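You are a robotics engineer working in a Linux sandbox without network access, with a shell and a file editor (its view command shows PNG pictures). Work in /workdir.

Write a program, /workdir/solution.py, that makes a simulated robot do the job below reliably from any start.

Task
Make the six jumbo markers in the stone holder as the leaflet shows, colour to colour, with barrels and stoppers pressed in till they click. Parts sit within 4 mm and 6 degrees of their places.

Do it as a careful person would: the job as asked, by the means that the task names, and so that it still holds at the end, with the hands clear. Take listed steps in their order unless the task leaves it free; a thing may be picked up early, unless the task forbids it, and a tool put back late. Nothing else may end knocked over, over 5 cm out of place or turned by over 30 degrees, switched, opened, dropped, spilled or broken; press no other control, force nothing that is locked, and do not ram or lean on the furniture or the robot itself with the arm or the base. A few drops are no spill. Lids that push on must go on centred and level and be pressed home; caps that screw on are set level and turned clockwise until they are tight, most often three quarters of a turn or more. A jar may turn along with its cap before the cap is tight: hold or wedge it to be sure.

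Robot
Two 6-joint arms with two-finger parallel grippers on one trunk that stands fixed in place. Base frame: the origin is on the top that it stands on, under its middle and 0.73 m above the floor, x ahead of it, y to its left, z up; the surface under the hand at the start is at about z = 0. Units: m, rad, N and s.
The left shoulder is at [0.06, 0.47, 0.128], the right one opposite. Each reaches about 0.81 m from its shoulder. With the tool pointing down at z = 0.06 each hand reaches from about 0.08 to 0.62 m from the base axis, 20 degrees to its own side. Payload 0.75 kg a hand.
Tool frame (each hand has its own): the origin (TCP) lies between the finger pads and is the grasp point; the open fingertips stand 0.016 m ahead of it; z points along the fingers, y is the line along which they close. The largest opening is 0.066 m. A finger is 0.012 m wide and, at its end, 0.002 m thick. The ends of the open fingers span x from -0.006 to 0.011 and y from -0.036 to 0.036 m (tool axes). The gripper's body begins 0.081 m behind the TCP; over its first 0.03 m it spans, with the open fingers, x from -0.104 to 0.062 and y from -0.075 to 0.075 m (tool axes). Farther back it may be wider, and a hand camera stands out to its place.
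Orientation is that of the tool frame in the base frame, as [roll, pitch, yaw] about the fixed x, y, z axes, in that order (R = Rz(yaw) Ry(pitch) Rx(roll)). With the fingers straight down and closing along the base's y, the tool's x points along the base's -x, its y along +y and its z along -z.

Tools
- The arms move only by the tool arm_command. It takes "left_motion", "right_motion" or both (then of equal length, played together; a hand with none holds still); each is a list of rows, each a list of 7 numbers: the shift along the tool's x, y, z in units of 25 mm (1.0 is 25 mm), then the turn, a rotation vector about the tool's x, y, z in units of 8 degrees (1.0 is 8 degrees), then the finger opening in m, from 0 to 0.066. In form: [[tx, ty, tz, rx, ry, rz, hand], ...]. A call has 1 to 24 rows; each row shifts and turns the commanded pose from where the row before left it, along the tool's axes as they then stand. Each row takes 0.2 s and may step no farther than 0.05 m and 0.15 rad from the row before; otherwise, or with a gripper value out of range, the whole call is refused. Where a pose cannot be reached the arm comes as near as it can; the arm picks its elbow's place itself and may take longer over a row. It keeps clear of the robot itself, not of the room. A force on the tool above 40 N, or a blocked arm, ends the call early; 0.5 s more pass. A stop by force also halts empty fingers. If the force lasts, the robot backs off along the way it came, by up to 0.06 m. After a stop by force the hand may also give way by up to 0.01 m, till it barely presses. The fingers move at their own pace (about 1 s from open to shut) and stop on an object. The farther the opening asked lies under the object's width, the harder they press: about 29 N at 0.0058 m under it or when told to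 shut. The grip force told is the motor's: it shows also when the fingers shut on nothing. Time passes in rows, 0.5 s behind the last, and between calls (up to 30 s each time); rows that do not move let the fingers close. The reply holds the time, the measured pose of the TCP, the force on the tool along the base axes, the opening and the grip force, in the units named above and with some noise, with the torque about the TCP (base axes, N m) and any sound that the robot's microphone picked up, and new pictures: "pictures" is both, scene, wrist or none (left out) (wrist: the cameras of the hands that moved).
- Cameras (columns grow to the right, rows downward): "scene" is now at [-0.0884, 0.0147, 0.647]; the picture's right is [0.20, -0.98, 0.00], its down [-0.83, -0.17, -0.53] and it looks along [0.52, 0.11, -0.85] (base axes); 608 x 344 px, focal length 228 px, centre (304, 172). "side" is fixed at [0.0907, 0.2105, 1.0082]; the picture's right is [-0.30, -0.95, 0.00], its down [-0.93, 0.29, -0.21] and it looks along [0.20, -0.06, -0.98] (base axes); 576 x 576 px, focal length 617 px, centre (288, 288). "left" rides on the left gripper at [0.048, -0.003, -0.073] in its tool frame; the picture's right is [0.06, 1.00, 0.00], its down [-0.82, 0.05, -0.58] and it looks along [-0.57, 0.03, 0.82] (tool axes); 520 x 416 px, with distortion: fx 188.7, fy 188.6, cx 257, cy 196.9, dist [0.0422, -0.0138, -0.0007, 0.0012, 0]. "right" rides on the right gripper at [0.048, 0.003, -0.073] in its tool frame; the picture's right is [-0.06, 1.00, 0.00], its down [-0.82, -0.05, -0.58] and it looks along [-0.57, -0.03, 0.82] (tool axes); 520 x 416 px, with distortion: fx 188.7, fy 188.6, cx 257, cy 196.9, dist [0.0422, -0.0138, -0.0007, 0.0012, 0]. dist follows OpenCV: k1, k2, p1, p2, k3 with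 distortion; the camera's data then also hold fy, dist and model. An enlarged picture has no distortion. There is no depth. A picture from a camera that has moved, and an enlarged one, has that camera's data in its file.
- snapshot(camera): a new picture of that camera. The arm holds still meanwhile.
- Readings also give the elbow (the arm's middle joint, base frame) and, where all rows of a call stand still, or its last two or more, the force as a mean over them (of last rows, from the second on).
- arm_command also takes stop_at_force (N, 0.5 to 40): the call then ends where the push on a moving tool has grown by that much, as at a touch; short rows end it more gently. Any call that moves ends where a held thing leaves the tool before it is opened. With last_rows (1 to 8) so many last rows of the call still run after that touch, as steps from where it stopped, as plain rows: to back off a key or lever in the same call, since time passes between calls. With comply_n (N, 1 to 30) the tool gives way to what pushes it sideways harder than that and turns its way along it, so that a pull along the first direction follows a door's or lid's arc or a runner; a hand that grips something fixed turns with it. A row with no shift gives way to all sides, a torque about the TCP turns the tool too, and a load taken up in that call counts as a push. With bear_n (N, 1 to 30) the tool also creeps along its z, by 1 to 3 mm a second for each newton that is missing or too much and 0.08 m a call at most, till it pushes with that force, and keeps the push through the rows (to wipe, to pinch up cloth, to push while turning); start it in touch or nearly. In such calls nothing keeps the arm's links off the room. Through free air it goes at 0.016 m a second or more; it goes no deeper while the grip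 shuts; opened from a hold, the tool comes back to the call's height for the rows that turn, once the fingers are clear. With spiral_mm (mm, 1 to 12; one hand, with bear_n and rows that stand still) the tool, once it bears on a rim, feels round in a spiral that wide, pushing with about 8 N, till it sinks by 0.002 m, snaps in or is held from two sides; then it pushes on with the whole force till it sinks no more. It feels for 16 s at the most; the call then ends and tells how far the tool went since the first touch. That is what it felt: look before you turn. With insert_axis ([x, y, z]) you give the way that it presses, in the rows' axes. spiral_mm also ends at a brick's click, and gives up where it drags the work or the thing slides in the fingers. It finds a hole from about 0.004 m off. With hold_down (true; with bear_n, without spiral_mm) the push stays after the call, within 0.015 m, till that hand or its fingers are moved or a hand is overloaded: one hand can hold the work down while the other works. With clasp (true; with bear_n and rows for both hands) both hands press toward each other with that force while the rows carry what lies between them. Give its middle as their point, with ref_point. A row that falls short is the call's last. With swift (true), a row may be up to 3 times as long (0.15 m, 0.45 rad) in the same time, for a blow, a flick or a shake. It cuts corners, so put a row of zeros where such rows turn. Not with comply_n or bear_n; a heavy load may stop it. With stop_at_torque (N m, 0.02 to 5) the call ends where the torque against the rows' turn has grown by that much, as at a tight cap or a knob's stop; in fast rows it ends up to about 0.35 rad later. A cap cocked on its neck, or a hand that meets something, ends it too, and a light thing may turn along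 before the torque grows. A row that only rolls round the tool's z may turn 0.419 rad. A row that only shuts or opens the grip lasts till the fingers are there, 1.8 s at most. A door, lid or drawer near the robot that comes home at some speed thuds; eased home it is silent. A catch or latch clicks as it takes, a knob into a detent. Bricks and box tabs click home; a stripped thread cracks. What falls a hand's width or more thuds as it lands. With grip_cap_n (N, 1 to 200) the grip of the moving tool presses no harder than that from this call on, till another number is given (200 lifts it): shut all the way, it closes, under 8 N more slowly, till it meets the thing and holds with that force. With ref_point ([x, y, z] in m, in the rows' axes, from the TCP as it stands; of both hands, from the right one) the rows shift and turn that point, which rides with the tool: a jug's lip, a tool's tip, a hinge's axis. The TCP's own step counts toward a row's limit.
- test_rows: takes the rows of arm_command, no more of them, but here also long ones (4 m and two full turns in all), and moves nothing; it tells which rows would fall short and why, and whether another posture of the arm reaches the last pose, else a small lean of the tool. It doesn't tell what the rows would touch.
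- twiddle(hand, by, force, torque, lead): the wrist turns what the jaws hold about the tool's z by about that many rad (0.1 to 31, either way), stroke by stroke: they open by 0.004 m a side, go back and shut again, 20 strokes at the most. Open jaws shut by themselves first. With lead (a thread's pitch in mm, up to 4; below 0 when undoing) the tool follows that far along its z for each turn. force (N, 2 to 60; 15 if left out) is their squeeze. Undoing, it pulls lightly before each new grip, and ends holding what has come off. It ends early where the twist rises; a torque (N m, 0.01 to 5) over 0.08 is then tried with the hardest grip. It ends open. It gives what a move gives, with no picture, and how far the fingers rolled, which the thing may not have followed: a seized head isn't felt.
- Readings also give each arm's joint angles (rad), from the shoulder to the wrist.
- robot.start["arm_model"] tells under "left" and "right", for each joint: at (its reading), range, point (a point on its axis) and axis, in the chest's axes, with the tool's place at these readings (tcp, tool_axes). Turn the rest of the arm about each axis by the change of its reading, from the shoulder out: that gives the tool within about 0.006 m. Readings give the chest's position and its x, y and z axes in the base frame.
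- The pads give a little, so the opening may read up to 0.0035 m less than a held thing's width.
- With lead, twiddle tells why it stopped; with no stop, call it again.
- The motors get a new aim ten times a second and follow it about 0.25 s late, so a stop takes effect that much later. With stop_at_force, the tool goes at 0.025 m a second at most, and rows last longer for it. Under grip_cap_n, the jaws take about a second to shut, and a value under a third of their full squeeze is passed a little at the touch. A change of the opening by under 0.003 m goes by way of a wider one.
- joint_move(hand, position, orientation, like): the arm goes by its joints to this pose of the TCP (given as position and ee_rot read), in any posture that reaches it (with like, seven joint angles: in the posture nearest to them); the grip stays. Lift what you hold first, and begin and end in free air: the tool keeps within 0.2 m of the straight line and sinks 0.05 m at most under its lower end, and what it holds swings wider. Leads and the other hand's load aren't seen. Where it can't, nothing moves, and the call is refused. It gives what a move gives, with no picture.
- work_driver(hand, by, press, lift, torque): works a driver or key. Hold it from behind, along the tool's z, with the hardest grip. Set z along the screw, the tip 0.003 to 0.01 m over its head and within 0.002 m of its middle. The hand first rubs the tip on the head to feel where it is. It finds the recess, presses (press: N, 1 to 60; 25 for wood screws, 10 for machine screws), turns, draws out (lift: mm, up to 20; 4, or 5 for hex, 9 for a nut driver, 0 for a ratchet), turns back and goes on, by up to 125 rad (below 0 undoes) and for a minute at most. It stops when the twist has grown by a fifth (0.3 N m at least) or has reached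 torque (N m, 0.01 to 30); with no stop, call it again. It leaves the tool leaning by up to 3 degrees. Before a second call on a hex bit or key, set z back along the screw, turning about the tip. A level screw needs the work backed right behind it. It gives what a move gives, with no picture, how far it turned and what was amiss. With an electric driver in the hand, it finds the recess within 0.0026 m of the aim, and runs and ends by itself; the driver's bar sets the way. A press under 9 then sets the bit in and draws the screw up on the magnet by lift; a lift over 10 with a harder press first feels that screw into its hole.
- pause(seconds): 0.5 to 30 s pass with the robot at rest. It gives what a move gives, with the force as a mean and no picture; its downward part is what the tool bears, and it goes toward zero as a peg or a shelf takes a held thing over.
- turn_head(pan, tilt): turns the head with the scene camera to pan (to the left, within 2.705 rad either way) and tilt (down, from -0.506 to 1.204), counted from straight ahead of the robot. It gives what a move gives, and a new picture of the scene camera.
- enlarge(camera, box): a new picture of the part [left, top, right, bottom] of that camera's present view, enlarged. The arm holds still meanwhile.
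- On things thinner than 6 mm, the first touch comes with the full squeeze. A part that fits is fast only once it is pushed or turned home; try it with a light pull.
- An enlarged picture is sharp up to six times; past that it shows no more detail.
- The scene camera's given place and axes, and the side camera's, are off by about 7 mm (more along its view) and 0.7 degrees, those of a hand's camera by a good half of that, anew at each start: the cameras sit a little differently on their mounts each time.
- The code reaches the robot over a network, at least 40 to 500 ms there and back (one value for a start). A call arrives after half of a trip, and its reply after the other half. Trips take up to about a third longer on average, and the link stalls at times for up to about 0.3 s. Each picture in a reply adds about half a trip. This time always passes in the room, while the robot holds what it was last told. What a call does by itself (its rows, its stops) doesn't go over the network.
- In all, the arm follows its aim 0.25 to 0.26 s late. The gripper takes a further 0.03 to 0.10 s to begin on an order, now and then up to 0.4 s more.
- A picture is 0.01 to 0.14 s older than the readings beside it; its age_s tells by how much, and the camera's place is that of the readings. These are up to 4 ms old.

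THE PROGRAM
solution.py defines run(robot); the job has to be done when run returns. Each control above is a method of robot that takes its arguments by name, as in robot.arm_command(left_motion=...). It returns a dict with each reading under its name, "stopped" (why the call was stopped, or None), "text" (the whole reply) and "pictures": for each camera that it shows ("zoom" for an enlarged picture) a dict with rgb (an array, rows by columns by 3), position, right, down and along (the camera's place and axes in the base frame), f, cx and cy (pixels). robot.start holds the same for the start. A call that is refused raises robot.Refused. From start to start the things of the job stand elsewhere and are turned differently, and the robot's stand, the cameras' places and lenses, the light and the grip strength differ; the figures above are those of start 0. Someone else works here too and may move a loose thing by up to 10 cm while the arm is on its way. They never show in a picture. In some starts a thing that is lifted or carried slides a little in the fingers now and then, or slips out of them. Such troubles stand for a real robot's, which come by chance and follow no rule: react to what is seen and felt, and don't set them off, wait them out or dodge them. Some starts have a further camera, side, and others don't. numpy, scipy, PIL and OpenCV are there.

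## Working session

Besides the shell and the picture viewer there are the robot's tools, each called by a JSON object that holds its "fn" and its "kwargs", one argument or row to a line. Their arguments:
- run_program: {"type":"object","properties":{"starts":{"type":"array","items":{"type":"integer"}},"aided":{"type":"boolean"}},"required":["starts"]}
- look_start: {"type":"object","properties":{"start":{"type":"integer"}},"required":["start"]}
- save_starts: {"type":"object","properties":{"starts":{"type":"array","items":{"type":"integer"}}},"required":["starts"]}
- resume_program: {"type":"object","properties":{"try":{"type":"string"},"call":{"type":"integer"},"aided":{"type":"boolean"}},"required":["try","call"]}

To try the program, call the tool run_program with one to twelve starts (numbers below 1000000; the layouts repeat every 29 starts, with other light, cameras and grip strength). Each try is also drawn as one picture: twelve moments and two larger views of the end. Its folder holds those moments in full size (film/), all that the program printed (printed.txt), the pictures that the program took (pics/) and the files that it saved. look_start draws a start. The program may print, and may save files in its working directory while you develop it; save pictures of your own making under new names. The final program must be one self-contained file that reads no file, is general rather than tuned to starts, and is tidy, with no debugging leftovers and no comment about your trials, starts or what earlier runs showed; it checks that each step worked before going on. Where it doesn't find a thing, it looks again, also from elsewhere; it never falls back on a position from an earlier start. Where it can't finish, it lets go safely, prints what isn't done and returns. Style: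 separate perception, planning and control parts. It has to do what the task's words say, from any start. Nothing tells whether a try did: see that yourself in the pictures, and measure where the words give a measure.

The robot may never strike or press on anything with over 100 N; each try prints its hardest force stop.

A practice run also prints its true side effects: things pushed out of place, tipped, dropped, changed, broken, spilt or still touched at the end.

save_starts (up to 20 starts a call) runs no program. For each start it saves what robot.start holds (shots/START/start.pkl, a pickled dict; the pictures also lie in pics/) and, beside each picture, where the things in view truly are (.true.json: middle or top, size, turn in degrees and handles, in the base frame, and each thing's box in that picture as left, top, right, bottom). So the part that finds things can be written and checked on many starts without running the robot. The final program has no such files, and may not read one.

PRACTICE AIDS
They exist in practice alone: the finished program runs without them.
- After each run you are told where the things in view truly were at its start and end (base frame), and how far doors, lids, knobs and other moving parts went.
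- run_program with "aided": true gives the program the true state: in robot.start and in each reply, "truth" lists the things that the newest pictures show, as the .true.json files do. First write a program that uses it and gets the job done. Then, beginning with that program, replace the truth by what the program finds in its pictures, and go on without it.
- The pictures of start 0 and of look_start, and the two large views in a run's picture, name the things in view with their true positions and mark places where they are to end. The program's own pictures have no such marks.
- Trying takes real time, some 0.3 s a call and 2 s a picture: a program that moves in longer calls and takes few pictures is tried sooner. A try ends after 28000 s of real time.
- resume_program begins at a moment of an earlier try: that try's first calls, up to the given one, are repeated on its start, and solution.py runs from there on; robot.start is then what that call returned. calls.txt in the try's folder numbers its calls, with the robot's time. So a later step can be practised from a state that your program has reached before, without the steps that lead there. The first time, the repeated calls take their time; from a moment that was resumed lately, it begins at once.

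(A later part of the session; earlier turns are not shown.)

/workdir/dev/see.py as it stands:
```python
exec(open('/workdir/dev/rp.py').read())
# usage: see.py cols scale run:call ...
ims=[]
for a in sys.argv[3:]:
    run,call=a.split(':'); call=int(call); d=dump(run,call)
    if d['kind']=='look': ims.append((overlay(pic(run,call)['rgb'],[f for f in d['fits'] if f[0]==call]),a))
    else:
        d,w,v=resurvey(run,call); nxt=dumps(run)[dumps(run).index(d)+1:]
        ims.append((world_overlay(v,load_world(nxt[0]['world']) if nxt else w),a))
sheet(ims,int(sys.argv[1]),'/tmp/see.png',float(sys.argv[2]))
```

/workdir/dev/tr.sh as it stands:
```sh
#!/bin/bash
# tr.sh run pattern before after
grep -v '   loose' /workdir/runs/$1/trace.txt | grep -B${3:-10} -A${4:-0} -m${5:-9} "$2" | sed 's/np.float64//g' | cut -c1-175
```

```bash
cd /workdir; awk '/#607 /{p=1} p{print} /#640/{exit}' runs/028_start2046/trace.txt | grep -v '   loose' | sed 's/np.float64//g' | cut -c1-420 | head -50; dev/tr.sh 028_start2037 "met something" 22 3
```

```text
      [r #607 t=605.8 n=1 p=[ 487.7 -115.    23.5] e=[-1.35  2.4   1.98] a=0.2 f=[-3.3 -2.2  1.4] w=17.5]  
  took red stopper [-3.55  1.37  8.34] 32.83404789643145 [-0.54  0.01 -0.84]
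PUT red stopper right 0.4 final
      [r #608 t=609.4 n=15 p=[ 401.5 -207.1  430.9] e=[ 3.27  4.72 -8.57] a=1.0 f=[ 0.9 -0.2 -2.7] w=17.5]  
      [r #609 t=613.8 n=18 p=[121.8 -61.4 436.1] e=[-0.65  4.17 -3.27] a=0.8 f=[0.1 5.7 4.4] w=17.5]  
  LOOK #610 right span 0.016
    held kept red stopper 52 0.91 [-3.13  0.12  5.97] 35.46 [ 9.05  0.17 23.07]
    locate holder 390 0.87 [-1.3  -1.63 -1.86] [-0.04 -0.24  0.64] 1
  offset right [-18.11  11.96   8.98] [-0.32 -4.24  0.75]
      [r #611 t=617.0 n=9 p=[  68.7 -316.8  580.2] e=[-1.51  5.91 -3.05] a=0.9 f=[ 0.2  0.5 -1.9] w=17.6]  right hand out of reach, approached as far as the arm can: row 9 (row 9: the arm is stretched; short by 0.009 m and 0.017 rad)
REPLAN put
TROUBLE the right arm stopped: out of reach 
      [r #612 t=622.4 n=26 p=[ 205.7 -456.5  582.6] e=[-1.81 15.9  -0.47] a=7.1 f=[0.3 0.7 2.7] w=17.6]  
      [r #613 t=623.5 n=26 p=[ 205.9 -475.   582.9] e=[-1.61 -2.6  -0.17] a=0.4 f=[-0.4 -0.1 -7. ] w=17.6]  
      [r #614 t=624.5 n=14 p=[ 205.7 -474.9  582.8] e=[-134.12    1.43  322.66] a=23.1 f=[-0.1 -0.4 -6. ] w=17.6]  right hand out of reach, approached as far as the arm can: row 2 (row 2: joint 5 at its end (1 is at the shoulder); short by 0.037 m and 0.07 rad)
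TROUBLE the right arm stopped: out of reach 
      [r #615 t=629.9 n=31 p=[ 210.2 -471.5  586.1] e=[2.7  1.51 3.03] a=3.2 f=[ 0.3 -0.3 -5. ] w=17.6]  
      [r #616 t=632.0 n=31 p=[ 206.4 -474.5  582.2] e=[-1.1  -1.49 -0.87] a=0.6 f=[-0.5 -0.1 -9.8] w=17.6]  
      [r #617 t=633.0 n=14 p=[ 207.7 -473.7  583.4] e=[-132.      2.94  323.71] a=23.5 f=[0.  0.5 1.1] w=17.6]  right hand out of reach, approached as far as the arm can: row 2 (row 2: the arm is stretched; short by 0.031 m and 0.07 rad)
TROUBLE the right arm stopped: out of reach 
      [r #618 t=638.5 n=33 p=[ 213.5 -468.8  586. ] e=[6.   4.22 2.93] a=4.1 f=[ 0.2 -1.2 -5.8] w=17.6]  
      [r #619 t=640.9 n=33 p=[ 207.7 -472.9  580.2] e=[ 0.2   0.12 -2.87] a=0.4 f=[ 0.2 -0.6 -8. ] w=17.6]  
      [r #620 t=644.7 n=14 p=[ 341.2 -478.9  254.1] e=[ 1.47 -2.27 -5.58] a=1.5 f=[4.6 0.  2.4] w=17.6]  
SURVEY #625
  block holder [0.21 0.12 0.  ] 486 0.83 12
  block core rack [ 0.32 -0.1   0.  ] 214 0.99 0
  block barrel rack [0.31 0.43 0.  ] 115 0.95 0
  found orange stopper 1.03 [1.03, 0.68, 0.62, 0.56, 0.55, 0.49]
  found yellow stopper 1.03 [1.03, 0.66, 0.64, 0.64, 0.63, 0.49]
  found green stopper 1.0 [1.0, 0.74, 0.63, 0.6, 0.58, 0.34]
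  found blue stopper 1.1 [1.1, 0.67, 0.6, 0.58, 0.55, 0.54]
  found purple stopper 1.1 [1.1, 0.8, 0.76, 0.75, 0.5, 0.43, 0.4, 0.37]
PUT red stopper right 2.7 final
      [r #626 t=649.9 n=6 p=[ 340.4 -479.9  405.5] e=[-0.8  -1.   -8.34] a=0.8 f=[-2.9  0.4 -4.6] w=17.6]  
      [r #627 t=654.8 n=21 p=[129.1 -66.  406.4] e=[ 6.45 -0.51 -7.78] a=1.6 f=[-0.4 -5.2 -6.2] w=17.6]  
  LOOK #628 right span 0.016
    held kept red stopper 54 0.95 [-3.11  0.05  5.99] 35.74 [ 9.16  0.18 23.03]
    locate holder 407 0.86 [-0.51 -1.5  -1.1 ] [ 0.04 -0.24  0.38] 1
  offset right [-17.24  12.21   9.24] [-0.14 -4.31  0.99]
      [r #629 t=656.8 n=5 p=[119.7  16.2 399.7] e=[ 6.36 -0.03 -6.76] a=1.3 f=[-0.8 -8.  -7.5] w=17.6]  
      [r #630 t=659.0 n=8 p=[133.1 127.  169. ] e=[  5.36   0.43 -23.52] a=2.9 f=[ 1.5 12.7  1.5] w=17.6]  
  LOOK #631 right span 0.016
    held kept red stopper 50 0.91 [-3.   -0.06  5.73] 34.8 [ 8.99  0.   22.97]
    locate holder 371 0.95 [1.96 0.79 0.03] [ 0.15  0.6  -0.08] 1
  offset right [-15.59  13.1    9.42] [-0.62 -4.44  1.37]
    measure red barrel 146 0.97 [0.25 0.56 0.01] [ 0.01 -0.01  1.  ]
      [r #632 t=660.3 n=1 p=[126.6 127.8 168.1] e=[  4.83   0.72 -22.41] a=2.6 f=[ 2.1 11.3  0.2] w=17.6]  
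      [r #633 t=661.1 n=1 p=[126.4 127.9 165.5] e=[  4.65   1.   -23.01] a=2.6 f=[ 2.  11.   0.7] w=17.6]  
  lowered 0 [ 0.15 -0.46 -0.16]
  LOOK #634 right span 0.006
      [r #765 t=782.6 n=1 p=[ 340.6 -211.    77.7] e=[1.56 1.15 7.11] a=0.8 f=[1.8 0.6 2.9] w=33.7]  
  LOOK #766 right span 0.006
    locate core rack 85 0.78 [-0.24  0.75 -0.12] [ 0.3  -0.03 -0.01] 1
  offset right [-9.18  6.91 -2.46] [-2.06  0.74 -2.49]
    measure yellow stopper 61 0.98 [-0.12 -0.26  0.3 ] [-0.  0.  1.]
  eased [0.5 1. ] 4.693781682999722 1.5306877735285924
      [r #767 t=783.8 n=1 p=[ 338.4 -213.8   56.5] e=[0.56 2.4  5.72] a=0.8 f=[-1.1  0.5  1.9] w=33.7]  
      [r #768 t=784.6 n=1 p=[ 340.2 -213.9   49.1] e=[1.64 3.57 6.69] a=1.1 f=[0.4 0.3 2. ] w=33.7]  
      [r #769 t=785.4 n=1 p=[ 339.2 -214.5   44.6] e=[1.52 4.2  6.51] a=1.1 f=[2.1 0.5 2.9] w=33.7]  
      [r #770 t=786.2 n=1 p=[ 338.9 -214.9   42.6] e=[1.21 4.18 6.51] a=1.1 f=[1.  0.3 2.6] w=33.7]  
      [r #771 t=787.1 n=1 p=[ 338.7 -215.1   40.3] e=[0.85 4.16 6.21] a=1.1 f=[1.4 0.1 2.5] w=33.7]  
  lowered 0 [ 0.53 -0.17  0.95]
  LOOK #772 right span 0.006
    locate core rack 65 0.86 [-0.28 -1.21  0.9 ] [0.28 0.19 0.21] 1
  offset right [-9.82  5.85 -1.21] [-2.37  0.49 -2.49]
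    measure yellow stopper 40 0.57 [-0.19  2.04 -0.98] [-0.    0.02  1.  ]
  found yellow stopper 0.63 [0.63, 0.6, 0.48, 0.48, 0.46, 0.44, 0.43, 0.38]
      [r #773 t=788.6 n=1 p=[ 338.5 -207.1   29.1] e=[-1.51 -3.27  1.49] a=0.3 f=[-4.5 -5.8  2.5] w=33.7]  
  lowered 0 [ 2.65  9.29 -0.5 ]
      [r #774 t=789.5 n=1 p=[ 338.4 -200.4   46.8] e=[-2.93 -1.21 -4.81] a=1.1 f=[-1.1 -0.3 -3.8] w=33.7]  
      [r #775 t=790.3 n=1 p=[ 345.6 -195.5   48.9] e=[2.07 1.42 7.29] a=1.0 f=[1.2 0.2 3.3] w=33.7]  
      [r #776 t=791.1 n=1 p=[ 345.6 -195.7   45.5] e=[ 6.55  3.41 14.9 ] a=2.1 f=[-1.6 -3.7 15.6] w=33.8]  
TROUBLE the right hand met something on its way down 
      [r #777 t=793.4 n=8 p=[ 343.5 -195.7  262.6] e=[-2.1  -0.   -6.22] a=1.2 f=[ 0.4  0.3 -3. ] w=33.7]  
      [r #778 t=797.2 n=16 p=[ 335.8 -470.6  269.4] e=[0.39 0.27 1.02] a=1.1 f=[3.4 0.3 2.1] w=33.7]  
SURVEY #783
```

```bash
cd /workdir; cat src/e_plan.py
```

```text
# ======================================================================================
# Planning: the arm, the grasp and the way
# ======================================================================================

UPPER_ARM, FOREARM, WRIST_TO_TCP = 0.306, 0.300, 0.200
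REACH = 0.590               # of the wrist from the shoulder, a little short of the stretched arm
WRIST_PITCH = (0.32, 2.08)  # clear of the straight wrist and of the joint's stop
WRIST_ROLL = 2.6
LENS = np.array([0.046, 0.0, -0.074])
HOVER = 0.035               # the gap at which a hand first looks at what it is to take or enter
SPINS = turn(np.radians(np.arange(0, 360, 10))[:, None] * UP)
SLANTS = np.radians([-140, -125, -110, -90, -70, -55, -30, -15, 0, 10, 18, 26, 34, 42, 49, 55, 61, 75, 90, 110, 125, 140])
BEST_SLANT = {BARREL: 0.35, CORE: 0.55, STOPPER: 0.5}
RELAY_COST = 3.0            # of setting a part down and taking it again
LEEWAY = 0.003              # how far off its middle a loose part may be gripped, to keep the fingers off its neighbour


class Linkage:
    """An arm's geometry, and how its grip truly lies from where the readings put the TCP.

    A posture is the arm's heading, the slopes of upper arm and forearm and the wrist's roll, pitch and roll.
    """

    def __init__(self, shoulder):
        self.shoulder = shoulder
        self.offset, self.grip_in_tool = np.zeros(3), Pose((0.0029, 0.0, 0.0008))
        self.sightings = []  # each a sensitivity and the error that was seen, scaled by how sure that is

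    def grip(self, tool):
        return (tool @ self.grip_in_tool).shifted(self.offset)

    def tool(self, grip):
        return grip.shifted(-self.offset) @ self.grip_in_tool.inverse()

    def sensitivity(self, grip):
        """How the grip shifts and turns with likely errors of the joints, of the world's frame and of its own origin."""
        _, (elbow,), (wrist,) = self.frames(self.postures(grip[None])[0])
        across, forearm = unit(np.cross(UP, wrist - self.shoulder)), unit(wrist - elbow)
        hinges = [(self.shoulder, 0.01 * UP), (self.shoulder, 0.01 * across), (elbow, 0.01 * across),
                  (wrist, 0.04 * forearm), (wrist, 0.04 * unit(np.cross(forearm, grip.axis))), (wrist, 0.05 * grip.axis)]
        hinges += [(MIDDLE, 0.01 * axis) for axis in np.eye(3)]
        return np.transpose([np.r_[np.cross(axis, grip.p - point), axis] for point, axis in hinges]
                            + [np.r_[shift, 0, 0, 0] for shift in (*0.01 * np.eye(3), *0.003 * grip.R.T)])

    def correct(self, tool, grip, weight):
        """Take in that the grip was seen at this pose while the readings gave that tool pose."""
        self.grip_in_tool.R = tool.R.T @ grip.R
        self.offset = grip.p - tool(self.grip_in_tool.p)
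        error = np.r_[self.offset, rotvec_of(grip.R @ tool.R.T)]
        self.sightings.append(np.c_[self.sensitivity(grip), error] * weight / np.repeat([[0.0015], [0.007]], 3, axis=0))

    def expect(self, grip):
        """Take on the error that the sightings so far foretell near this grip pose."""
        if self.sightings:
            rows = np.vstack(self.sightings[-40:])
            ways, seen = rows[:, :-1], rows[:, -1]
            error = self.sensitivity(grip) @ np.linalg.solve(ways.T @ ways + np.eye(ways.shape[1]), ways.T @ seen)
            self.offset, self.grip_in_tool.R = error[:3], turn(grip.R.T @ error[3:])

    @staticmethod
    def forearm_frames(heading, slope):
        return Rotation.from_euler("ZY", np.c_[heading, np.pi / 2 - slope])

    def postures(self, grips):
        """The nearest postures within the arm's limits, and the strain in each (infinite where it falls short)."""
        tools = self.tool(grips)
        x, y, height = (tools.p - WRIST_TO_TCP * tools.axis - self.shoulder).T
        wanted = norm([x, y, height], axis=0)
        span = np.clip(wanted, 0.16, REACH)
        slope, heading = np.arcsin(np.clip(height / span, -1, 1)), np.arctan2(y, x)
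        upper = slope + np.arccos((UPPER_ARM ** 2 + span ** 2 - FOREARM ** 2) / (2 * UPPER_ARM * span))
        fore = slope - np.arccos((FOREARM ** 2 + span ** 2 - UPPER_ARM ** 2) / (2 * FOREARM * span))
        wrist = self.forearm_frames(heading, fore).as_matrix().swapaxes(1, 2) @ tools.R
        roll, spin = np.arctan2(wrist[:, 1, 2], wrist[:, 0, 2]), np.arctan2(wrist[:, 2, 1], -wrist[:, 2, 0])
        pitch = np.arccos(np.clip(wrist[:, 2, 2], -1, 1))
        allowed = np.clip(pitch, *WRIST_PITCH)
        strain = (1.5 * excess(span, 0.49, REACH) + excess(pitch, 0.7, WRIST_PITCH[0]) + excess(pitch, 1.85, WRIST_PITCH[1])
                  + excess(np.hypot(x, y), 0.14, 0.07) + 0.2 * roll ** 2 + 0.1 * spin ** 2)
        short = (span != wanted) | (pitch != allowed) | (abs(roll) > 2.0) | (abs(spin) > WRIST_ROLL) | (abs(heading) > 2.0)
        return np.c_[heading, upper, fore, roll, allowed, spin], np.where(short, np.inf, strain)

    def frames(self, postures):
        """The grip's pose, the elbow and the wrist in each posture."""
        heading, upper, fore = postures.T[:3]
        forearm = self.forearm_frames(heading, fore)
        elbow = self.shoulder + UPPER_ARM * self.forearm_frames(heading, upper).apply(UP)
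        wrist = elbow + FOREARM * forearm.apply(UP)
        R = (forearm * Rotation.from_euler("ZYZ", postures[:, 3:])).as_matrix()
        return self.grip(Pose(wrist + WRIST_TO_TCP * R[..., 2], R)), elbow, wrist


def excess(value, harmless, limit):
    """A cost that grows from 0 at a harmless value to 1 at the limit."""
    return np.maximum((value - harmless) / (limit - harmless), 0.0) ** 2


def gripper_hull(*openings):
    """Points on the gripper in the grip's frame, each with the room that it needs as a fourth column."""
    points = []
    for back in (0.0, 0.006, 0.012, 0.02, 0.028, 0.038, 0.048, 0.06, 0.075):
        grown = min(back, 0.06)
        half, thickness = max(0.006, 0.005 + 0.38 * grown), 0.002 + 0.43 * grown
        points += [(x, side * (opening / 2 + y), TIP - back, 0.0015 + 0.08 * back) for side in (-1, 1)
                   for opening in openings for x in np.linspace(-half, half, 3) for y in (0.0, thickness)]
    for box in (((-0.021, 0.021), (-0.075, 0.075), (-0.098, -0.073)),    # the fingers' rail
                ((0.038, 0.061), (-0.012, 0.012), (-0.095, -0.072)),     # the hand's camera
                ((-0.107, -0.06), (-0.025, 0.025), (-0.115, -0.092)),    # the bracket opposite
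                ((-0.125, -0.04), (-0.025, 0.025), (-0.14, -0.12))):
        xs, ys, zs = (np.linspace(low, high, 1 + int(np.ceil((high - low) / 0.025))) for low, high in box)
        points += [(x, y, z, 0.009) for x in xs for y in ys for z in zs]
    return np.array(points + [(0.0, 0.0, z, 0.048) for z in (-0.14, -0.17, -0.2)])


def part_hull(shape, pose):
    heights = np.arange(0.005, shape.length, 0.008)
    return np.c_[pose(-heights[:, None] * UP), np.full(len(heights), shape.radius)]


class Obstacles:
    """All that an arm must keep clear of, as boxes with their upright edges rounded."""

    def __init__(self, world, linkages, but=()):
        self.solids = []
        for part in world.located():
            if part not in but:
                radius, length = part.shape.radius, part.shape.length
                self.add(part.pose @ Pose(-length / 2 * UP), (radius, radius, length / 2), radius)
        for block in world.blocks():
            self.add(block.pose @ Pose(block.size[2] / 2 * UP), np.array(block.size) / 2, 0.0)
        self.add(Pose((-0.1, 0.0, 0.66)), (0.1, 0.1, 0.09), 0.1)   # the head
        self.add(Pose((-0.07, 0.0, 0.0)), (0.115, 0.045, 0.7), 0.045)  # its pole, which leans back
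        self.add(Pose(), (0.07, 0.07, 0.03), 0.07)                 # the pole's foot
        for linkage in linkages:
            self.add(Pose(linkage.shoulder * LEVEL), (0.075, 0.075, 0.16), 0.075)
            self.add(Pose(linkage.shoulder * LEVEL), (0.105, 0.105, 0.02), 0.105)
        if world.leaflet is not None:
            left, right = world.leaflet
            back = unit(np.cross(left - right, UP))
            sheet = Pose((left + right) / 2, attitude(np.cos(0.4) * UP + np.sin(0.4) * back))
            self.add(sheet @ Pose((0.1, 0.0, 0.1)), (0.1, norm(left - right) / 2 + 0.01, 0.2), 0.0)

    def add(self, pose, half, rounding):
        self.solids.append((pose, np.array(half) - rounding * LEVEL, rounding))

    def distance(self, points, most=0.1):
        """How far each point is from the nearest solid, up to most."""
        flat = points.reshape(-1, 3)
        nearest = np.full(len(flat), most)
        x, y, z = (np.ascontiguousarray(c) for c in flat.T)
        for pose, half, rounding in self.solids:
            low, high = (pose.p + sign * (abs(pose.R) @ half + rounding + most) for sign in (-1, 1))
            near = np.flatnonzero((x > low[0]) & (x < high[0]) & (y > low[1]) & (y < high[1]) & (z < high[2]))
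            a, b, c = (abs((flat[near] - pose.p) @ pose.R) - half).T
            side = np.hypot(np.maximum(a, 0), np.maximum(b, 0)) + np.minimum(np.maximum(a, b), 0) - rounding
            gap = np.hypot(np.maximum(side, 0), np.maximum(c, 0)) + np.minimum(np.maximum(side, c), 0)
            nearest[near] = np.minimum(nearest[near], gap)
        return nearest.reshape(points.shape[:-1])

    def clearance(self, linkage, postures, hull):
        """The least room to spare round the hand and the forearm in each posture."""
        grips, elbow, wrist = linkage.frames(postures)
        hand = hull[:, :3] @ grips.R.swapaxes(1, 2) + grips.p[:, None]
        forearm = wrist[:, None] + np.linspace(0.1, 1, 7)[:, None] * (elbow - wrist)[:, None]
        return np.minimum((np.minimum(self.distance(hand, 0.085), hand[..., 2] + 0.004) - hull[:, 3]).min(1),
                          self.distance(forearm).min(1) - 0.055)


def working_opening(shape):
    return 2 * shape.radius + 0.015


def holds(shape):
    """The ways to hold a part, as its poses in the grip's frame: each depth of pinch with each slant."""
    R = np.tile(turn((np.pi + SLANTS)[:, None] * [0.0, 1.0, 0.0]), (len(shape.pinches), 1, 1))
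    return Pose(PINCH + np.repeat(shape.pinches, len(SLANTS))[:, None] * R[..., 2], R)


def slant_of(in_hand):
    """The angle between the fingers and the part's axis; above 0, its tip lies on the camera's side."""
    return np.arctan2(-in_hand.axis[..., 0], -in_hand.axis[..., 2])


def pinch_of(in_hand):
    return ((in_hand.p - PINCH) * in_hand.axis).sum(-1)


def clearing_lift(shape, pose, in_hand):
    """How far the hand must rise from gripping a part till the fingertips are clear of it."""
    return 0.006 + pinch_of(in_hand) * max(pose.axis[2], 0.0) + shape.radius * norm(pose.axis[:2])


def least_room(part):
    """The room that a grip must leave. The more often a part could not be had, the more of the margin is given up."""
    return -0.001 * min(1 + len(part.not_at), 4)


@dataclass
class Move:
    """A plan to take a part with one arm and set it into a seat."""
    cost: float
    side: str
    grip: Pose
    seat: Seat


class Planner:
    def __init__(self, world, linkages):
        self.world, self.linkages = world, linkages

    def obstacles(self, *but):
        return Obstacles(self.world, self.linkages.values(), but)

    def best_grips(self, side, part, pose, in_hand, rise, host, failed, asides=(0.0,)):
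        """For each way of holding a part at this pose: the cost of the best grip pose, and that pose.

        The hand has to be able to come straight down from rise above, and to see the part on the way.
        It may keep aside by any of these distances along its x. Grips like those of the failed moves cost more.
        """
        linkage, obstacles, count = self.linkages[side], self.obstacles(part, host), len(in_hand.p)
        spun = Pose(np.tile(pose.p, (len(SPINS), 1)), attitude(pose.axis) @ SPINS)
        ways, spins = np.divmod(np.arange(count * len(SPINS)), len(SPINS))
        grips, rises = spun[spins] @ in_hand[ways].inverse(), (rise + np.zeros(count))[ways, None] * UP
        cost = np.where((grips.axis[:, 2] < -0.42) & (abs(grips.R[:, 2, 1]) < 0.15), 0.0, np.inf)
        lever = abs(pinch_of(in_hand) - part.shape.length / 2) * norm(pose.axis[:2])  # its weight would turn it in the pads
        cost += 3.0 * excess(lever, 0.03, 0.05)[ways]
        for move in failed:
            cost += 2.0 * (move.side == side) * np.exp(-(norm(grips.R - move.grip.R, axis=(1, 2)) / 0.6) ** 2)
        hull = gripper_hull(2 * part.shape.radius, working_opening(part.shape))
        for share, weight in ((0.0, 1.0), (1.0, 0.3), (0.5, 0.0)):
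            live = np.flatnonzero(np.isfinite(cost))
            if not len(live):
                break
            postures, strain = linkage.postures(grips[live].shifted(share * rises[live]))
            fine = np.isfinite(strain)
            room = np.full(len(live), -1.0)
            if fine.any():
                room[fine] = np.max([obstacles.clearance(linkage, postures[fine], hull + (aside, 0, 0, 0)) - abs(aside) / 4
                                     for aside in asides], axis=0)
            cramp = 1.5 * excess(room, 0.01, 0.0) + excess(room, 0.001, 0.0)
            cost[live] += np.where(room < least_room(part), np.inf, weight * np.where(fine, strain, 0) + cramp)
        live = np.flatnonzero(np.isfinite(cost))
        watched = host.pose.p - 0.008 * UP if host else grips[live](PINCH)
        sight = watched + np.linspace(0.1, 0.8, 12)[:, None, None] * (grips[live](LENS) + rises[live] / 2 - watched)
        cost[live] += 2.0 * (obstacles.distance(sight, 0.01).min(0) < 0.003)
        best = cost.reshape(count, -1).argmin(1) + np.arange(count) * len(SPINS)
        return cost[best], grips[best]

    def setting_grips(self, side, part, seat, in_hand):
        """Like best_grips, for setting a part into a seat. The camera has to see its tip and the hole."""
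        failed = [move for move in part.failed_puts[1:] if norm(move.seat.pose.p - seat.pose.p) < 0.02]  # one miss is chance
        cost, grips = self.best_grips(side, part, seat.pose, in_hand, seat.depth + HOVER, seat.host, failed)
        slant, sight = slant_of(in_hand), in_hand(part.shape.tip - HOVER * UP) - LENS
        cost = cost + excess(abs(slant), 0.3, 0.0)
        if seat.depth:
            cost = (cost + ((slant - BEST_SLANT[part.shape]) / 0.4) ** 2 + 6 * excess(slant, 0.3, 0.0)
                    + 4 * excess(np.arctan2(sight[:, 0], sight[:, 2]), 0.1, 0.18)
                    + 0.6 * np.searchsorted((0.025, 0.06), pinch_of(in_hand)))
            if part.shape is STOPPER:  # fingertips that reach past its head would meet the barrel before the click
                cost += 6 * excess(pinch_of(in_hand), 0.005, 0.008)
        return np.where(cost < 30.0, cost, np.inf), grips

    def free_spots(self, part):
        """A few bare spots of the table with room for a part, between the arms if possible."""
        spots = self.world.bare_spots
        spots = spots[self.obstacles(part).distance(spots, 0.2) > 0.045 + part.shape.length / 2]
        spots = spots[np.argsort(norm(spots - MIDDLE, axis=1))]
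        chosen = []
        for spot in spots:
            if len(chosen) < 8 and all(norm(spot - other) > 0.07 for other in chosen):
                chosen.append(spot)
        return chosen

    def interim_seats(self, part):
        """Places to set a part down on the way: first those where it stands, then those where it lies."""
        spots = self.free_spots(part)
        upright = [Seat(resting(STOPPER, spot, axis)) for axis in (UP, -UP) for spot in spots if part.shape is STOPPER]
        lying = [Seat(resting(part.shape, spot, axis)) for spot in spots for axis in level_directions(8)]
        return self.world.rack_seats(part) + upright, lying

    def plan(self, part):
        """The best move that brings a part into its marker, or to where the next move can; None if there is none."""
        sides, final, ways = list(self.linkages), self.world.final_seat(part), holds(part.shape)
        rise = clearing_lift(part.shape, part.pose, ways) + HOVER
        host = final.host if part.block is final.block else None
        asides = (0.0,) if part.block else (0.0, LEEWAY, -LEEWAY)
        taking = {side: self.best_grips(side, part, part.pose, ways, rise, host, part.failed_takes, asides) for side in sides}
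        fitting = {side: self.setting_grips(side, part, final, ways)[0] for side in sides}

        def move_to(seat, setting, further):
            total = np.array([taking[side][0] + setting[side] for side in sides])
            arm, way = np.unravel_index(total.argmin(), total.shape)
            return Move(total.min() + further, sides[arm], taking[sides[arm]][1][way], seat)

        best = move_to(final, fitting, 0.0)
        least = min(taking[side][0].min() for side in sides) + min(fitting[side].min() for side in sides) + RELAY_COST
        for seats in self.interim_seats(part):
            for seat in seats:
                if best.cost <= least + 1.0:
                    break
                setting = {side: self.setting_grips(side, part, seat, ways)[0] for side in sides}
                further = min((setting[side] + fitting[side]).min() for side in sides) + RELAY_COST
                best = min(best, move_to(seat, setting, further), key=lambda move: move.cost)
            least += 3.0
        return best if np.isfinite(best.cost) else None

    def eased(self, side, part, grip):
        """A grip on a loose part, shifted and turned a little where that gives the fingers more room; and that room."""
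        linkage, steps = self.linkages[side], lattice((1.0, 0.5), (1.0, 0.5))
        turned = Pose(R=turn(0.1 * steps[:, :1] * UP) @ grip.R)
        grips = turned.shifted(grip(PINCH) - turned(PINCH) + LEEWAY * steps[:, 1:] * grip.R[:, 0])
        postures, strain = linkage.postures(grips)
        hull = gripper_hull(2 * part.shape.radius, working_opening(part.shape))
        room = np.where(np.isfinite(strain), self.obstacles(part).clearance(linkage, postures, hull), -1.0)
        best = np.argmax(np.minimum(room, 0.005) - 0.0005 * norm(steps, axis=1))
        note("  eased", steps[best], room[best] * 1000, room[len(room) // 2] * 1000)  # DEV
        return grips[best], room[best]

    def plan_held(self, side, part, in_hand, seats):
        """The best move into one of these seats for a part as it is held, or None."""
        options = [(*self.setting_grips(side, part, seat, in_hand[None]), seat) for seat in seats]
        return min((Move(cost[0], side, grips[0], seat) for cost, grips, seat in options if np.isfinite(cost[0])),
                   key=lambda move: move.cost, default=None)

    def pointing_at(self, side, spot, distance, tilt):
        """The grip pose that points at a spot from this far, tilted away from the arm's shoulder."""
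        outward = unit((spot - self.linkages[side].shoulder) * LEVEL)
        axis = np.sin(tilt) * outward - np.cos(tilt) * UP
        return Pose(spot - distance * axis, attitude(axis))

    def nearer_side(self, spot):
        return min(self.linkages, key=lambda side: norm(spot - self.linkages[side].shoulder))

    def search_spots(self, part):
        """Spots from which to look over the whole table: first one arm's and the nearest to where a part was."""
        first = self.nearer_side(part.last_seen)
        spots = lattice((0.18, 0.18), (0.54, 0.18), (0.0, 1.0)) + (0.22, 0.0, 0.0)
        spots = [spot for spot in spots if all(norm((spot - arm.shoulder) * LEVEL) > 0.17 for arm in self.linkages.values())]
        return sorted([part.last_seen * LEVEL] + spots,
                      key=lambda spot: norm(spot - part.last_seen) + (self.nearer_side(spot) != first))

    def vantage(self, side, grip, hull):
        """A pose not far back along the fingers that has plenty of room all round."""
        linkage, distances = self.linkages[side], np.arange(0.015, 0.3, 0.02)
        postures, _ = linkage.postures(grip.shifted(-distances[:, None] * grip.axis))
        room = self.obstacles().clearance(linkage, postures, hull)
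        return linkage.frames(postures)[0][np.argmax(np.minimum(room, 0.03) - 0.05 * distances)]

    def route(self, side, start, goal, hull):
        """The grip's poses along the lowest clear way from start to goal, in three legs: up, across and down."""
        linkage, obstacles, best = self.linkages[side], self.obstacles(), None
        for extra in np.arange(0.0, 0.2, 0.025):
            height = max(start.p[2], goal.p[2]) + extra
            up, down = (linkage.postures(end.shifted(np.linspace(
                0.0, height - end.p[2], 2 + int((height - end.p[2]) / 0.03))[:, None] * UP))[0] for end in (start, goal))
            legs = [up, np.linspace(up[-1], down[-1], 2 + int(abs(up[-1] - down[-1]).max() / 0.07)), down[::-1]]
            postures = np.vstack(legs)
            places = linkage.frames(postures)[0].p
            aside = np.minimum(*(norm((places - end.p) * LEVEL, axis=1) for end in (start, goal)))
            spare = obstacles.clearance(linkage, postures, hull) - np.minimum(aside, 0.025)
            spare = spare[aside > 0.002].min(initial=0.0)
            if best is None or spare > best[0] + 0.002:
                best = spare, legs
            if spare >= 0.0:
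                break
        return [linkage.frames(leg)[0] for leg in best[1] if abs(leg[-1] - leg[0]).max() > 0.003]
```

```bash
cd /workdir; export OMP_NUM_THREADS=1 OPENBLAS_NUM_THREADS=1; sed -n '/^class Survey/,$p' src/d1_survey.py; sed -n '110,232p' src/b_model.py; python3 dev/see.py 2 1.0 028_start2037:766 028_start2037:772; awk '/LOOK #772/{p=1} p{print} /#773/{exit}' runs/028_start2037/trace.txt | cut -c1-150
```

```text
class Survey:
    """Brings the world up to date with one picture, taken from a known camera pose."""

    def __init__(self, world, view, camera):
        self.world, self.view, self.camera = world, view, camera

    def update(self, blocks, held):
        """Find these blocks and the parts that are neither fitted nor held; return the blocks that do not show.

        What is hidden keeps its pose.
        """
        world = self.world
        parts = [part for part in world.parts.values() if not part.fitted and part not in held]
        missed = [world.holder] if world.holder in blocks and not self.find_holder() else []
        missed += [rack for shape, rack in world.racks.items() if rack in blocks and not self.find_rack(
            shape, [part for part in parts if part.shape is shape and (part.block is rack or not part.local)])]
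        if world.leaflet is None:
            world.leaflet = self.find_leaflet()
        world.bare_spots = self.find_bare_spots()
        for part in parts:
            if not part.block and world.racks.get(part.shape) not in missed:
                part.put(self.find_loose(part) or part.local)
        return missed

    def likeness(self, shape, top, spots):
        """For each paint and spot: how well a part standing there, with its top at that height, fits the picture."""
        outline = Outline(part_strokes(Part(shape, 0), Pose(), np.array([0.4, 0.0, 0.6]), 800.0))
        outline = outline[(outline.points[:, 2] > -0.05) & (outline.kinds == (DARK if shape is HOLE else 0))]
        outline = outline[::max(1, len(outline) // 16)]
        toward = unit((self.camera.p - spots) * LEVEL)
        across = np.cross(UP, toward)
        score = 0.0
        for sign in (1, -1):
            for x, y, z in outline.points - sign * 0.0025 * outline.outward:
                pixels = self.view.pixels(self.camera, spots * LEVEL + x * toward + y * across + (top + z) * UP)
                score += sign * self.view.lookup(self.view.paints, pixels, slice(None)) * self.view.inside(pixels)
        return score / len(outline)

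    # ---------------------------------------------------------------- holder and racks

    def search_block(self, block, maps):
        """The three poses in which a block's holes collect the most from these maps, one over the table for each hole."""
        best, yaws = np.full(TABLE.shape[:2], -np.inf), np.zeros(TABLE.shape[:2])
        for yaw in np.radians(np.arange(0, 360, 2.5)):
            steps = np.rint(block.holes @ turn(yaw * UP)[:2, :2].T / CELL).astype(int)
            total = sum(np.roll(layer, -step, (0, 1)) for layer, step in zip(maps, steps))
            yaws, best = np.where(total > best, yaw, yaws), np.maximum(total, best)
        if block.pose:
            best[norm(TABLE - block.pose.p, axis=-1) > 0.16] = -np.inf
        for other in self.world.blocks():
            if other is not block and other.size[1] > block.size[1]:  # a small rack's holes also match a large one's
                best[other.covers(TABLE)] = -np.inf
        poses = []
        for _ in range(3):
            cell = np.unravel_index(best.argmax(), best.shape)
            poses.append(on_table(*TABLE[cell][:2], yaws[cell]))
            best[norm(TABLE - TABLE[cell], axis=-1) < 0.015] = -np.inf
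        return poses

    def fit_block(self, block, pose):
        """Set a block down near this pose where its outline fits best; return the share of it that fits."""
        block.pose = pose
        things = self.world.with_parts(block)
        middle = pose.p + UP * np.mean([block.size[2]] + [part.local.p[2] for part in things[1:]])
        fit = fit_camera(self.view, self.camera, lambda camera: world_outline(self.view, camera, self.world, things),
                         (0.01, 0.01, 0.01, 0.01, 0.01, 0.05), (6, 4, 3, 2), middle)
        moved = self.camera @ fit.camera.inverse()
        block.pose = on_table(*at_height(self.camera.p, moved(middle), middle[2])[:2], (moved @ pose).yaw)
        note("  block", block.name, block.pose.p, fit.count(), round(fit.share(), 2), len(things) - 1)  # DEV
        return fit.share() if fit.count() > 40 else 0.0

    def find_holder(self):
        holder, before = self.world.holder, self.world.holder.pose
        if before and self.fit_block(holder, before) > 0.65:
            return True
        maps = self.likeness(CAP, FITTED_TOP[CAP], TABLE)[:6]
        for part in self.world.with_parts(holder)[1:]:
            if part.fitted and part.shape is not CAP:
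                maps[part.colour] += self.likeness(part.shape, FITTED_TOP[part.shape], TABLE)[part.colour]
        found = self.fit_block(holder, self.search_block(holder, maps)[0]) > 0.4
        holder.pose = holder.pose if found else before
        return found

    def fill_rack(self, shape, parts, pose):
        """See which of these parts stand in which holes of their rack if it has this pose, and fit it."""
        rack = self.world.racks[shape]
        spots = pose(np.c_[rack.holes, np.zeros(len(rack.holes))]) + lattice((0.004, 0.002), (0.004, 0.002), (0, 1))[:, None]
        likeness = self.likeness(shape, RACKED_TOP[shape], spots).max(1)[[part.colour for part in parts]]
        for part in parts:
            part.put(None)
        for row, hole in zip(*linear_sum_assignment(-likeness)):
            if likeness[row, hole] > 0.4:
                parts[row].stand_in(rack, hole, RACKED_TOP[shape])
        return self.fit_block(rack, pose)

    def find_rack(self, shape, parts):
        rack = self.world.racks[shape]
        before = rack.pose
        if before and self.fill_rack(shape, parts, before) > 0.65:
            return True
        layer = 0.7 * self.likeness(HOLE, rack.size[2], TABLE)[DARK]
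        if parts:
            layer = np.maximum(layer, self.likeness(shape, RACKED_TOP[shape], TABLE)[[p.colour for p in parts]].max(0))
        pose = max(self.search_block(rack, [layer] * len(rack.holes)), key=lambda pose: self.fill_rack(shape, parts, pose))
        found = self.fill_rack(shape, parts, pose) > 0.4
        if not found:
            rack.pose = before
            for part in parts:
                part.put(None)
        return found

    # ---------------------------------------------------------------- loose parts

    def seeds(self, part, area):
        """Spots of the table or of a block's top where the part's paint shows and nothing known explains it."""
        cells = TABLE + part.shape.radius * UP
        pixels = self.view.pixels(self.camera, cells)
        paint = self.view.lookup(self.view.paints, pixels, part.colour) * self.view.shows(self.camera, cells)
        painted = paint > 0.2
        for other in self.world.located():
            if other is not part:
                swell = 0.004 if other.colour == part.colour else 0.001
                paint[painted] *= ~hidden(cells[painted], self.camera.p, solids_of([other]), swell=swell)
        blobs = cv2.blur(paint, (3, 3)) - cv2.blur(paint, (13, 13))
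        blobs[~area] = 0
        for _ in range(4):
            if blobs.max() < 0.3:
                break
            point = cells.reshape(-1, 3)[blobs.argmax()]
            blobs[norm(cells - point, axis=-1) < 0.025] = 0
            yield point * LEVEL
            for block in self.world.blocks():
                for height in {block.size[2], block.rim}:
                    above = at_height(self.camera.p, point, point[2] + height)
                    if block.covers(above):
                        yield above - point[2] * UP

    def guesses(self, part, spot):
        """The few ways of standing or lying near a spot that suit the part's paint best."""
        shape, scored = part.shape, []
        for axis in (*level_directions(24), *{BARREL: [-UP], CORE: [UP], STOPPER: [UP, -UP]}[shape]):
            pose = resting(shape, spot, axis)
            shifts = lattice((0.01, 0.002), (0.01, 0.002), (shape.length / 2, 0.002)) @ pose.R.T
            outline = part_outline(self.view, self.camera, part, pose)
            shift, score = best_shift(self.view, self.camera, outline, shifts[abs(shifts[:, 2]) < 0.001], 0.0015)
            scored.append((score + abs(axis[2]), pose.shifted(shift)))
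        return [pose for _, pose in sorted(scored, key=lambda entry: -entry[0])[:6]]

    def try_pose(self, part, pose):
        """Fit a loose part from this pose on: the fit's merit and the pose."""
        view, camera = self.view, self.camera
        height = pose(part.shape.tip / 2)[2]
        shifts = lattice((0.0028, 0.0007), (0.0028, 0.0007), (0.0, 1.0)) @ attitude(pose.p - camera.p).T
        pose = pose.shifted(best_shift(view, camera, part_outline(view, camera, part, pose), shifts, 0.0008)[0])
        fitted, fit = fit_part(view, camera, part, pose, (0.005, 0.005, 0.005, 0.01, 0.01, 0.2), pose(part.shape.tip / 2),
                               lambda outline: visible(view, camera, self.world, outline, part))
        seen = len(fit.outline) / max(len(part_outline(view, camera, part, fitted)), 1)
        usual = np.interp(pose.axis[2], (-1, 0, 1), (-0.2, 0.0, 0.1)) * (0.4 if part.fallen else 1.0)
        middle = fitted(part.shape.tip / 2)
        note("   loose", part.name, pose.p * 1000, pose.axis, fit.count(), round(fit.share(), 2), round(seen, 2), (middle[2] - height) * 1000)  # DEV
        if norm(middle - camera.p) > SIZE_TELLS:
            fitted = fitted.shifted(at_height(camera.p, middle, height) - middle)
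        merit = fit.share() * min(1.0, 0.4 + seen) + usual + end_marks(part.shape, fit) - 2 * abs(middle[2] - height)
        return merit * (fit.count() >= 12), fitted

    def find_loose(self, part, near=None):
        """The pose of a part that stands or lies about, or None. Unless it is sought near a spot, its doubted places count less."""
        area = ~self.world.behind_leaflet(TABLE)
        if near is not None:
            area &= norm((TABLE - near) * LEVEL, axis=-1) < 0.13
        tries = [self.try_pose(part, pose) for spot in self.seeds(part, area) for pose in self.guesses(part, spot)]
        if near is None:
            tries = [(merit - 0.2 * sum(norm(pose(part.shape.tip / 2) - spot) < 0.025 for spot in part.not_at), pose)
                     for merit, pose in tries]
        merit, pose = max(tries, key=lambda entry: entry[0], default=(0.0, None))
        note("  found", part.name, round(merit, 2), sorted([round(float(t[0]), 2) for t in tries])[::-1][:8])  # DEV
        return pose if merit > 0.6 else None

    # ---------------------------------------------------------------- surroundings

    def find_leaflet(self):
        """The ends of the foot of the leaflet, a large white sheet that stands behind the work."""
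        pixels = self.view.pixels(self.camera, TABLE)
        saturation, value = (self.view.lookup(image, pixels) for image in (self.view.saturation, self.view.value))
        shown = self.view.inside(pixels)
        white = shown & (saturation < 0.6 * np.median(saturation[shown])) & (value > 0.85 * np.median(value[shown]))
        white &= (TABLE[..., 0] > 0.25) & (abs(TABLE[..., 1]) < 0.5)
        if self.world.holder.pose:
            white &= ~self.world.holder.covers(TABLE, 0.03)
        white = cv2.morphologyEx(white.astype(np.uint8), cv2.MORPH_CLOSE, np.ones((3, 3)))
        _, labels, stats, _ = cv2.connectedComponentsWithStats(cv2.morphologyEx(white, cv2.MORPH_OPEN, np.ones((5, 5))))
        if len(stats) < 2 or stats[1:, cv2.CC_STAT_AREA].max() * CELL ** 2 < 0.01:
            return None
        sheet = labels == 1 + stats[1:, cv2.CC_STAT_AREA].argmax()
        rim = cv2.convexHull(TABLE[sheet][:, :2].astype(np.float32))[:, 0].astype(float)
        sides = np.roll(rim, -1, 0) - rim
        foot = unit(sides[np.argmax(-sides[:, 1])])
        back = np.array([-foot[1], foot[0]])
        low = rim[rim @ back < (rim @ back).min() + 0.03] @ foot
        return np.array([np.r_[(rim @ back).min() * back + end * foot, 0.0] for end in (low.min(), low.max())])

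    def find_bare_spots(self):
        """Spots in front of the robot round which the picture shows nothing but the table's own colour."""
        pixels = self.view.pixels(self.camera, TABLE)
        colour = self.view.lookup(self.view.smooth, pixels)
        tint = colour / (colour.sum(-1, keepdims=True) + 1e-3)
        shown = self.view.inside(pixels)
        plain = shown & (norm(tint - np.median(tint[shown], axis=0), axis=-1) < 0.06)
        bare = cv2.erode(plain.astype(np.uint8), np.ones((21, 21)))
        return TABLE[::7, ::7][bare[::7, ::7] > 0]


    def pose(self):
        return self.block.pose @ self.local if self.block else self.local

    @property
    def upright(self):
        return abs(self.pose.axis[2]) > 0.9

    def put(self, pose, block=None, hole=None):
        self.block, self.hole = block, hole
        self.local = block.pose.inverse() @ pose if block else pose

    def lose(self, spot):
        self.put(None)
        self.fitted, self.last_seen = False, spot

    def fall(self, spot):
        self.lose(spot)
        self.fallen = True

    def doubt_place(self):
        middle = self.pose(self.shape.tip / 2)
        self.not_at += (middle,)
        self.lose(middle)

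    def stand_in(self, block, hole, top):
        self.block, self.hole, self.local = block, hole, Pose(np.r_[block.holes[hole], top])


@dataclass
class Seat:
    """A place to set a part: its pose when the fingers let go, and how deep it is then in a hole."""
    pose: Pose
    depth: float = 0.0
    block: Block = None
    hole: int = None
    host: Part = None     # the cap or barrel that it goes into


def grid(columns, rows, pitch):
    return np.array([((i - (columns - 1) / 2) * pitch, (j - (rows - 1) / 2) * pitch)
                     for j in range(rows) for i in range(columns)])


def middle_height(shape, axis):
    return shape.length / 2 if abs(axis[2]) > 0.5 else shape.radius


def resting(shape, spot, axis):
    """The pose of a part that stands or lies with its middle over this spot of a level surface."""
    return Pose(spot + middle_height(shape, axis) * UP + shape.length / 2 * axis, attitude(axis))


def level_directions(count):
    angles = np.arange(count) * 2 * np.pi / count
    return np.c_[np.cos(angles), np.sin(angles), np.zeros(count)]


class World:
    """What is known of where everything is, in the frame in which the head's camera sees it."""

    def __init__(self):
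        self.holder = Block("holder", (0.27, 0.08, 0.029), grid(6, 1, 0.042), 0.0, FITTED_TOP[CAP], 0.015)
        self.racks = {CORE: Block("core rack", (0.150, 0.196, 0.026), grid(3, 4, 0.048), 0.0074, 0.026, 0.015),
                      BARREL: Block("barrel rack", (0.150, 0.100, 0.036), grid(3, 2, 0.048), 0.0074, 0.036, 0.006)}
        self.parts = {(shape, colour): Part(shape, colour, fitted=shape is CAP)
                      for shape in (CAP, BARREL, CORE, STOPPER) for colour in range(6)}
        for colour in range(6):
            self.parts[CAP, colour].stand_in(self.holder, colour, FITTED_TOP[CAP])
        self.leaflet = None                 # the two ends of its foot
        self.bare_spots = np.zeros((0, 3))  # where the table shows with nothing on it

    def blocks(self):
        return [block for block in (self.holder, *self.racks.values()) if block.pose]

    def located(self):
        return [part for part in self.parts.values() if part.local and (not part.block or part.block.pose)]

    def block_beside(self, spot, within=0.06):
        return min((block for block in self.blocks() if block.covers(spot, within)),
                   key=lambda block: norm(spot - block.pose.p), default=None)

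    def with_parts(self, block):
        return [block] + [part for part in self.located() if part.block is block]

    def free_holes(self, block):
        taken = {part.hole for part in self.located() if part.block is block}
        return [i for i in range(len(block.holes)) if i not in taken]

    def resting_height(self, shape, pose):
        """The height nearest to its own at which a loose part's middle can rest: over the table or over a block."""
        middle = pose(shape.tip / 2)
        levels = [0.0] + [level for block in self.blocks() if block.covers(middle) for level in (block.size[2], block.rim)]
        return min((level + middle_height(shape, pose.axis) for level in levels), key=lambda height: abs(height - middle[2]))

    def behind_leaflet(self, points):
        if self.leaflet is None:
            return np.zeros(points.shape[:-1], bool)
        left, right = self.leaflet
        along = (points - right) @ (left - right) / norm(left - right) ** 2
        return (abs(along - 0.5) < 0.53) & ((points - right) @ unit(np.cross(left - right, UP)) > 0.02)

    def host(self, part):
        return self.parts[GOES_INTO[part.shape], part.colour]

    def is_due(self, part):
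        """Whether a part has yet to be fitted and all before it in its marker has been."""
        before = self.parts[CORE, part.colour] if part.shape is STOPPER else self.host(part)
        return before.fitted and not part.fitted

    def final_seat(self, part):
        host, shape = self.host(part), part.shape
        return Seat(host.pose.shifted((shape.length - shape.entry) * host.pose.axis),
                    shape.entry, self.holder, part.colour, host)

    def rack_seats(self, part):
        rack = self.racks.get(part.shape)
        if not rack or not rack.pose:
            return []
        top = RACKED_TOP[part.shape] + 0.003
        return [Seat(Pose(rack.hole(i, top)), rack.size[2] + part.shape.length - top, rack, i)
                for i in self.free_holes(rack)]


  LOOK #772 right span 0.006
    locate core rack 65 0.86 [-0.28 -1.21  0.9 ] [0.28 0.19 0.21] 1
  offset right [-9.82  5.85 -1.21] [-2.37  0.49 -2.49]
    measure yellow stopper 40 0.57 [-0.19  2.04 -0.98] [-0.    0.02  1.  ]
   loose yellow stopper [ 330.8  -199.44   21.  ] [0. 0. 1.] 32 0.5 0.91 -2.2316222382259085
   loose yellow stopper [ 330.94 -193.88    2.32] [-0. -0. -1.] 6 0.07 1.0 -8.169225576069753
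   loose yellow stopper [ 329.43 -183.14    9.5 ] [-0.26  0.97  0.  ] 29 0.47 0.89 2.6840234615659218
   loose yellow stopper [ 331.48 -183.31    8.87] [0. 1. 0.] 33 0.49 0.97 3.6946302916535405
   loose yellow stopper [ 328.43 -185.18   10.12] [-0.5   0.87  0.  ] 31 0.48 0.91 2.829604365026056
   loose yellow stopper [ 333.73 -184.52    9.5 ] [0.26 0.97 0.  ] 26 0.37 1.0 5.331124480482039
   loose yellow stopper [ 330.7  -181.35   -2.42] [-0. -0. -1.] 26 0.3 1.0 6.026236506078907
   loose yellow stopper [ 330.62 -182.75   18.39] [0. 0. 1.] 17 0.71 0.35 1.951958748185878
   loose yellow stopper [ 335.74 -195.18    8.89] [ 0.5  -0.87  0.  ] 33 0.38 1.0 3.946462424648387
   loose yellow stopper [ 326.77 -193.93    8.89] [-0.71 -0.71  0.  ] 31 0.45 0.84 2.7339685704314727
   loose yellow stopper [ 328.41 -193.43    8.28] [-0.5  -0.87  0.  ] 23 0.32 0.99 6.867254605879758
   loose yellow stopper [ 332.94 -194.03    8.28] [ 0.26 -0.97  0.  ] 27 0.44 0.86 5.0014078751311635
  found yellow stopper 0.63 [0.63, 0.6, 0.48, 0.48, 0.46, 0.44, 0.43, 0.38]
      [r #773 t=788.6 n=1 p=[ 338.5 -207.1   29.1] e=[-1.51 -3.27  1.49] a=0.3 f=[-4.5 -5.8  2.5] w=33.7]  
```

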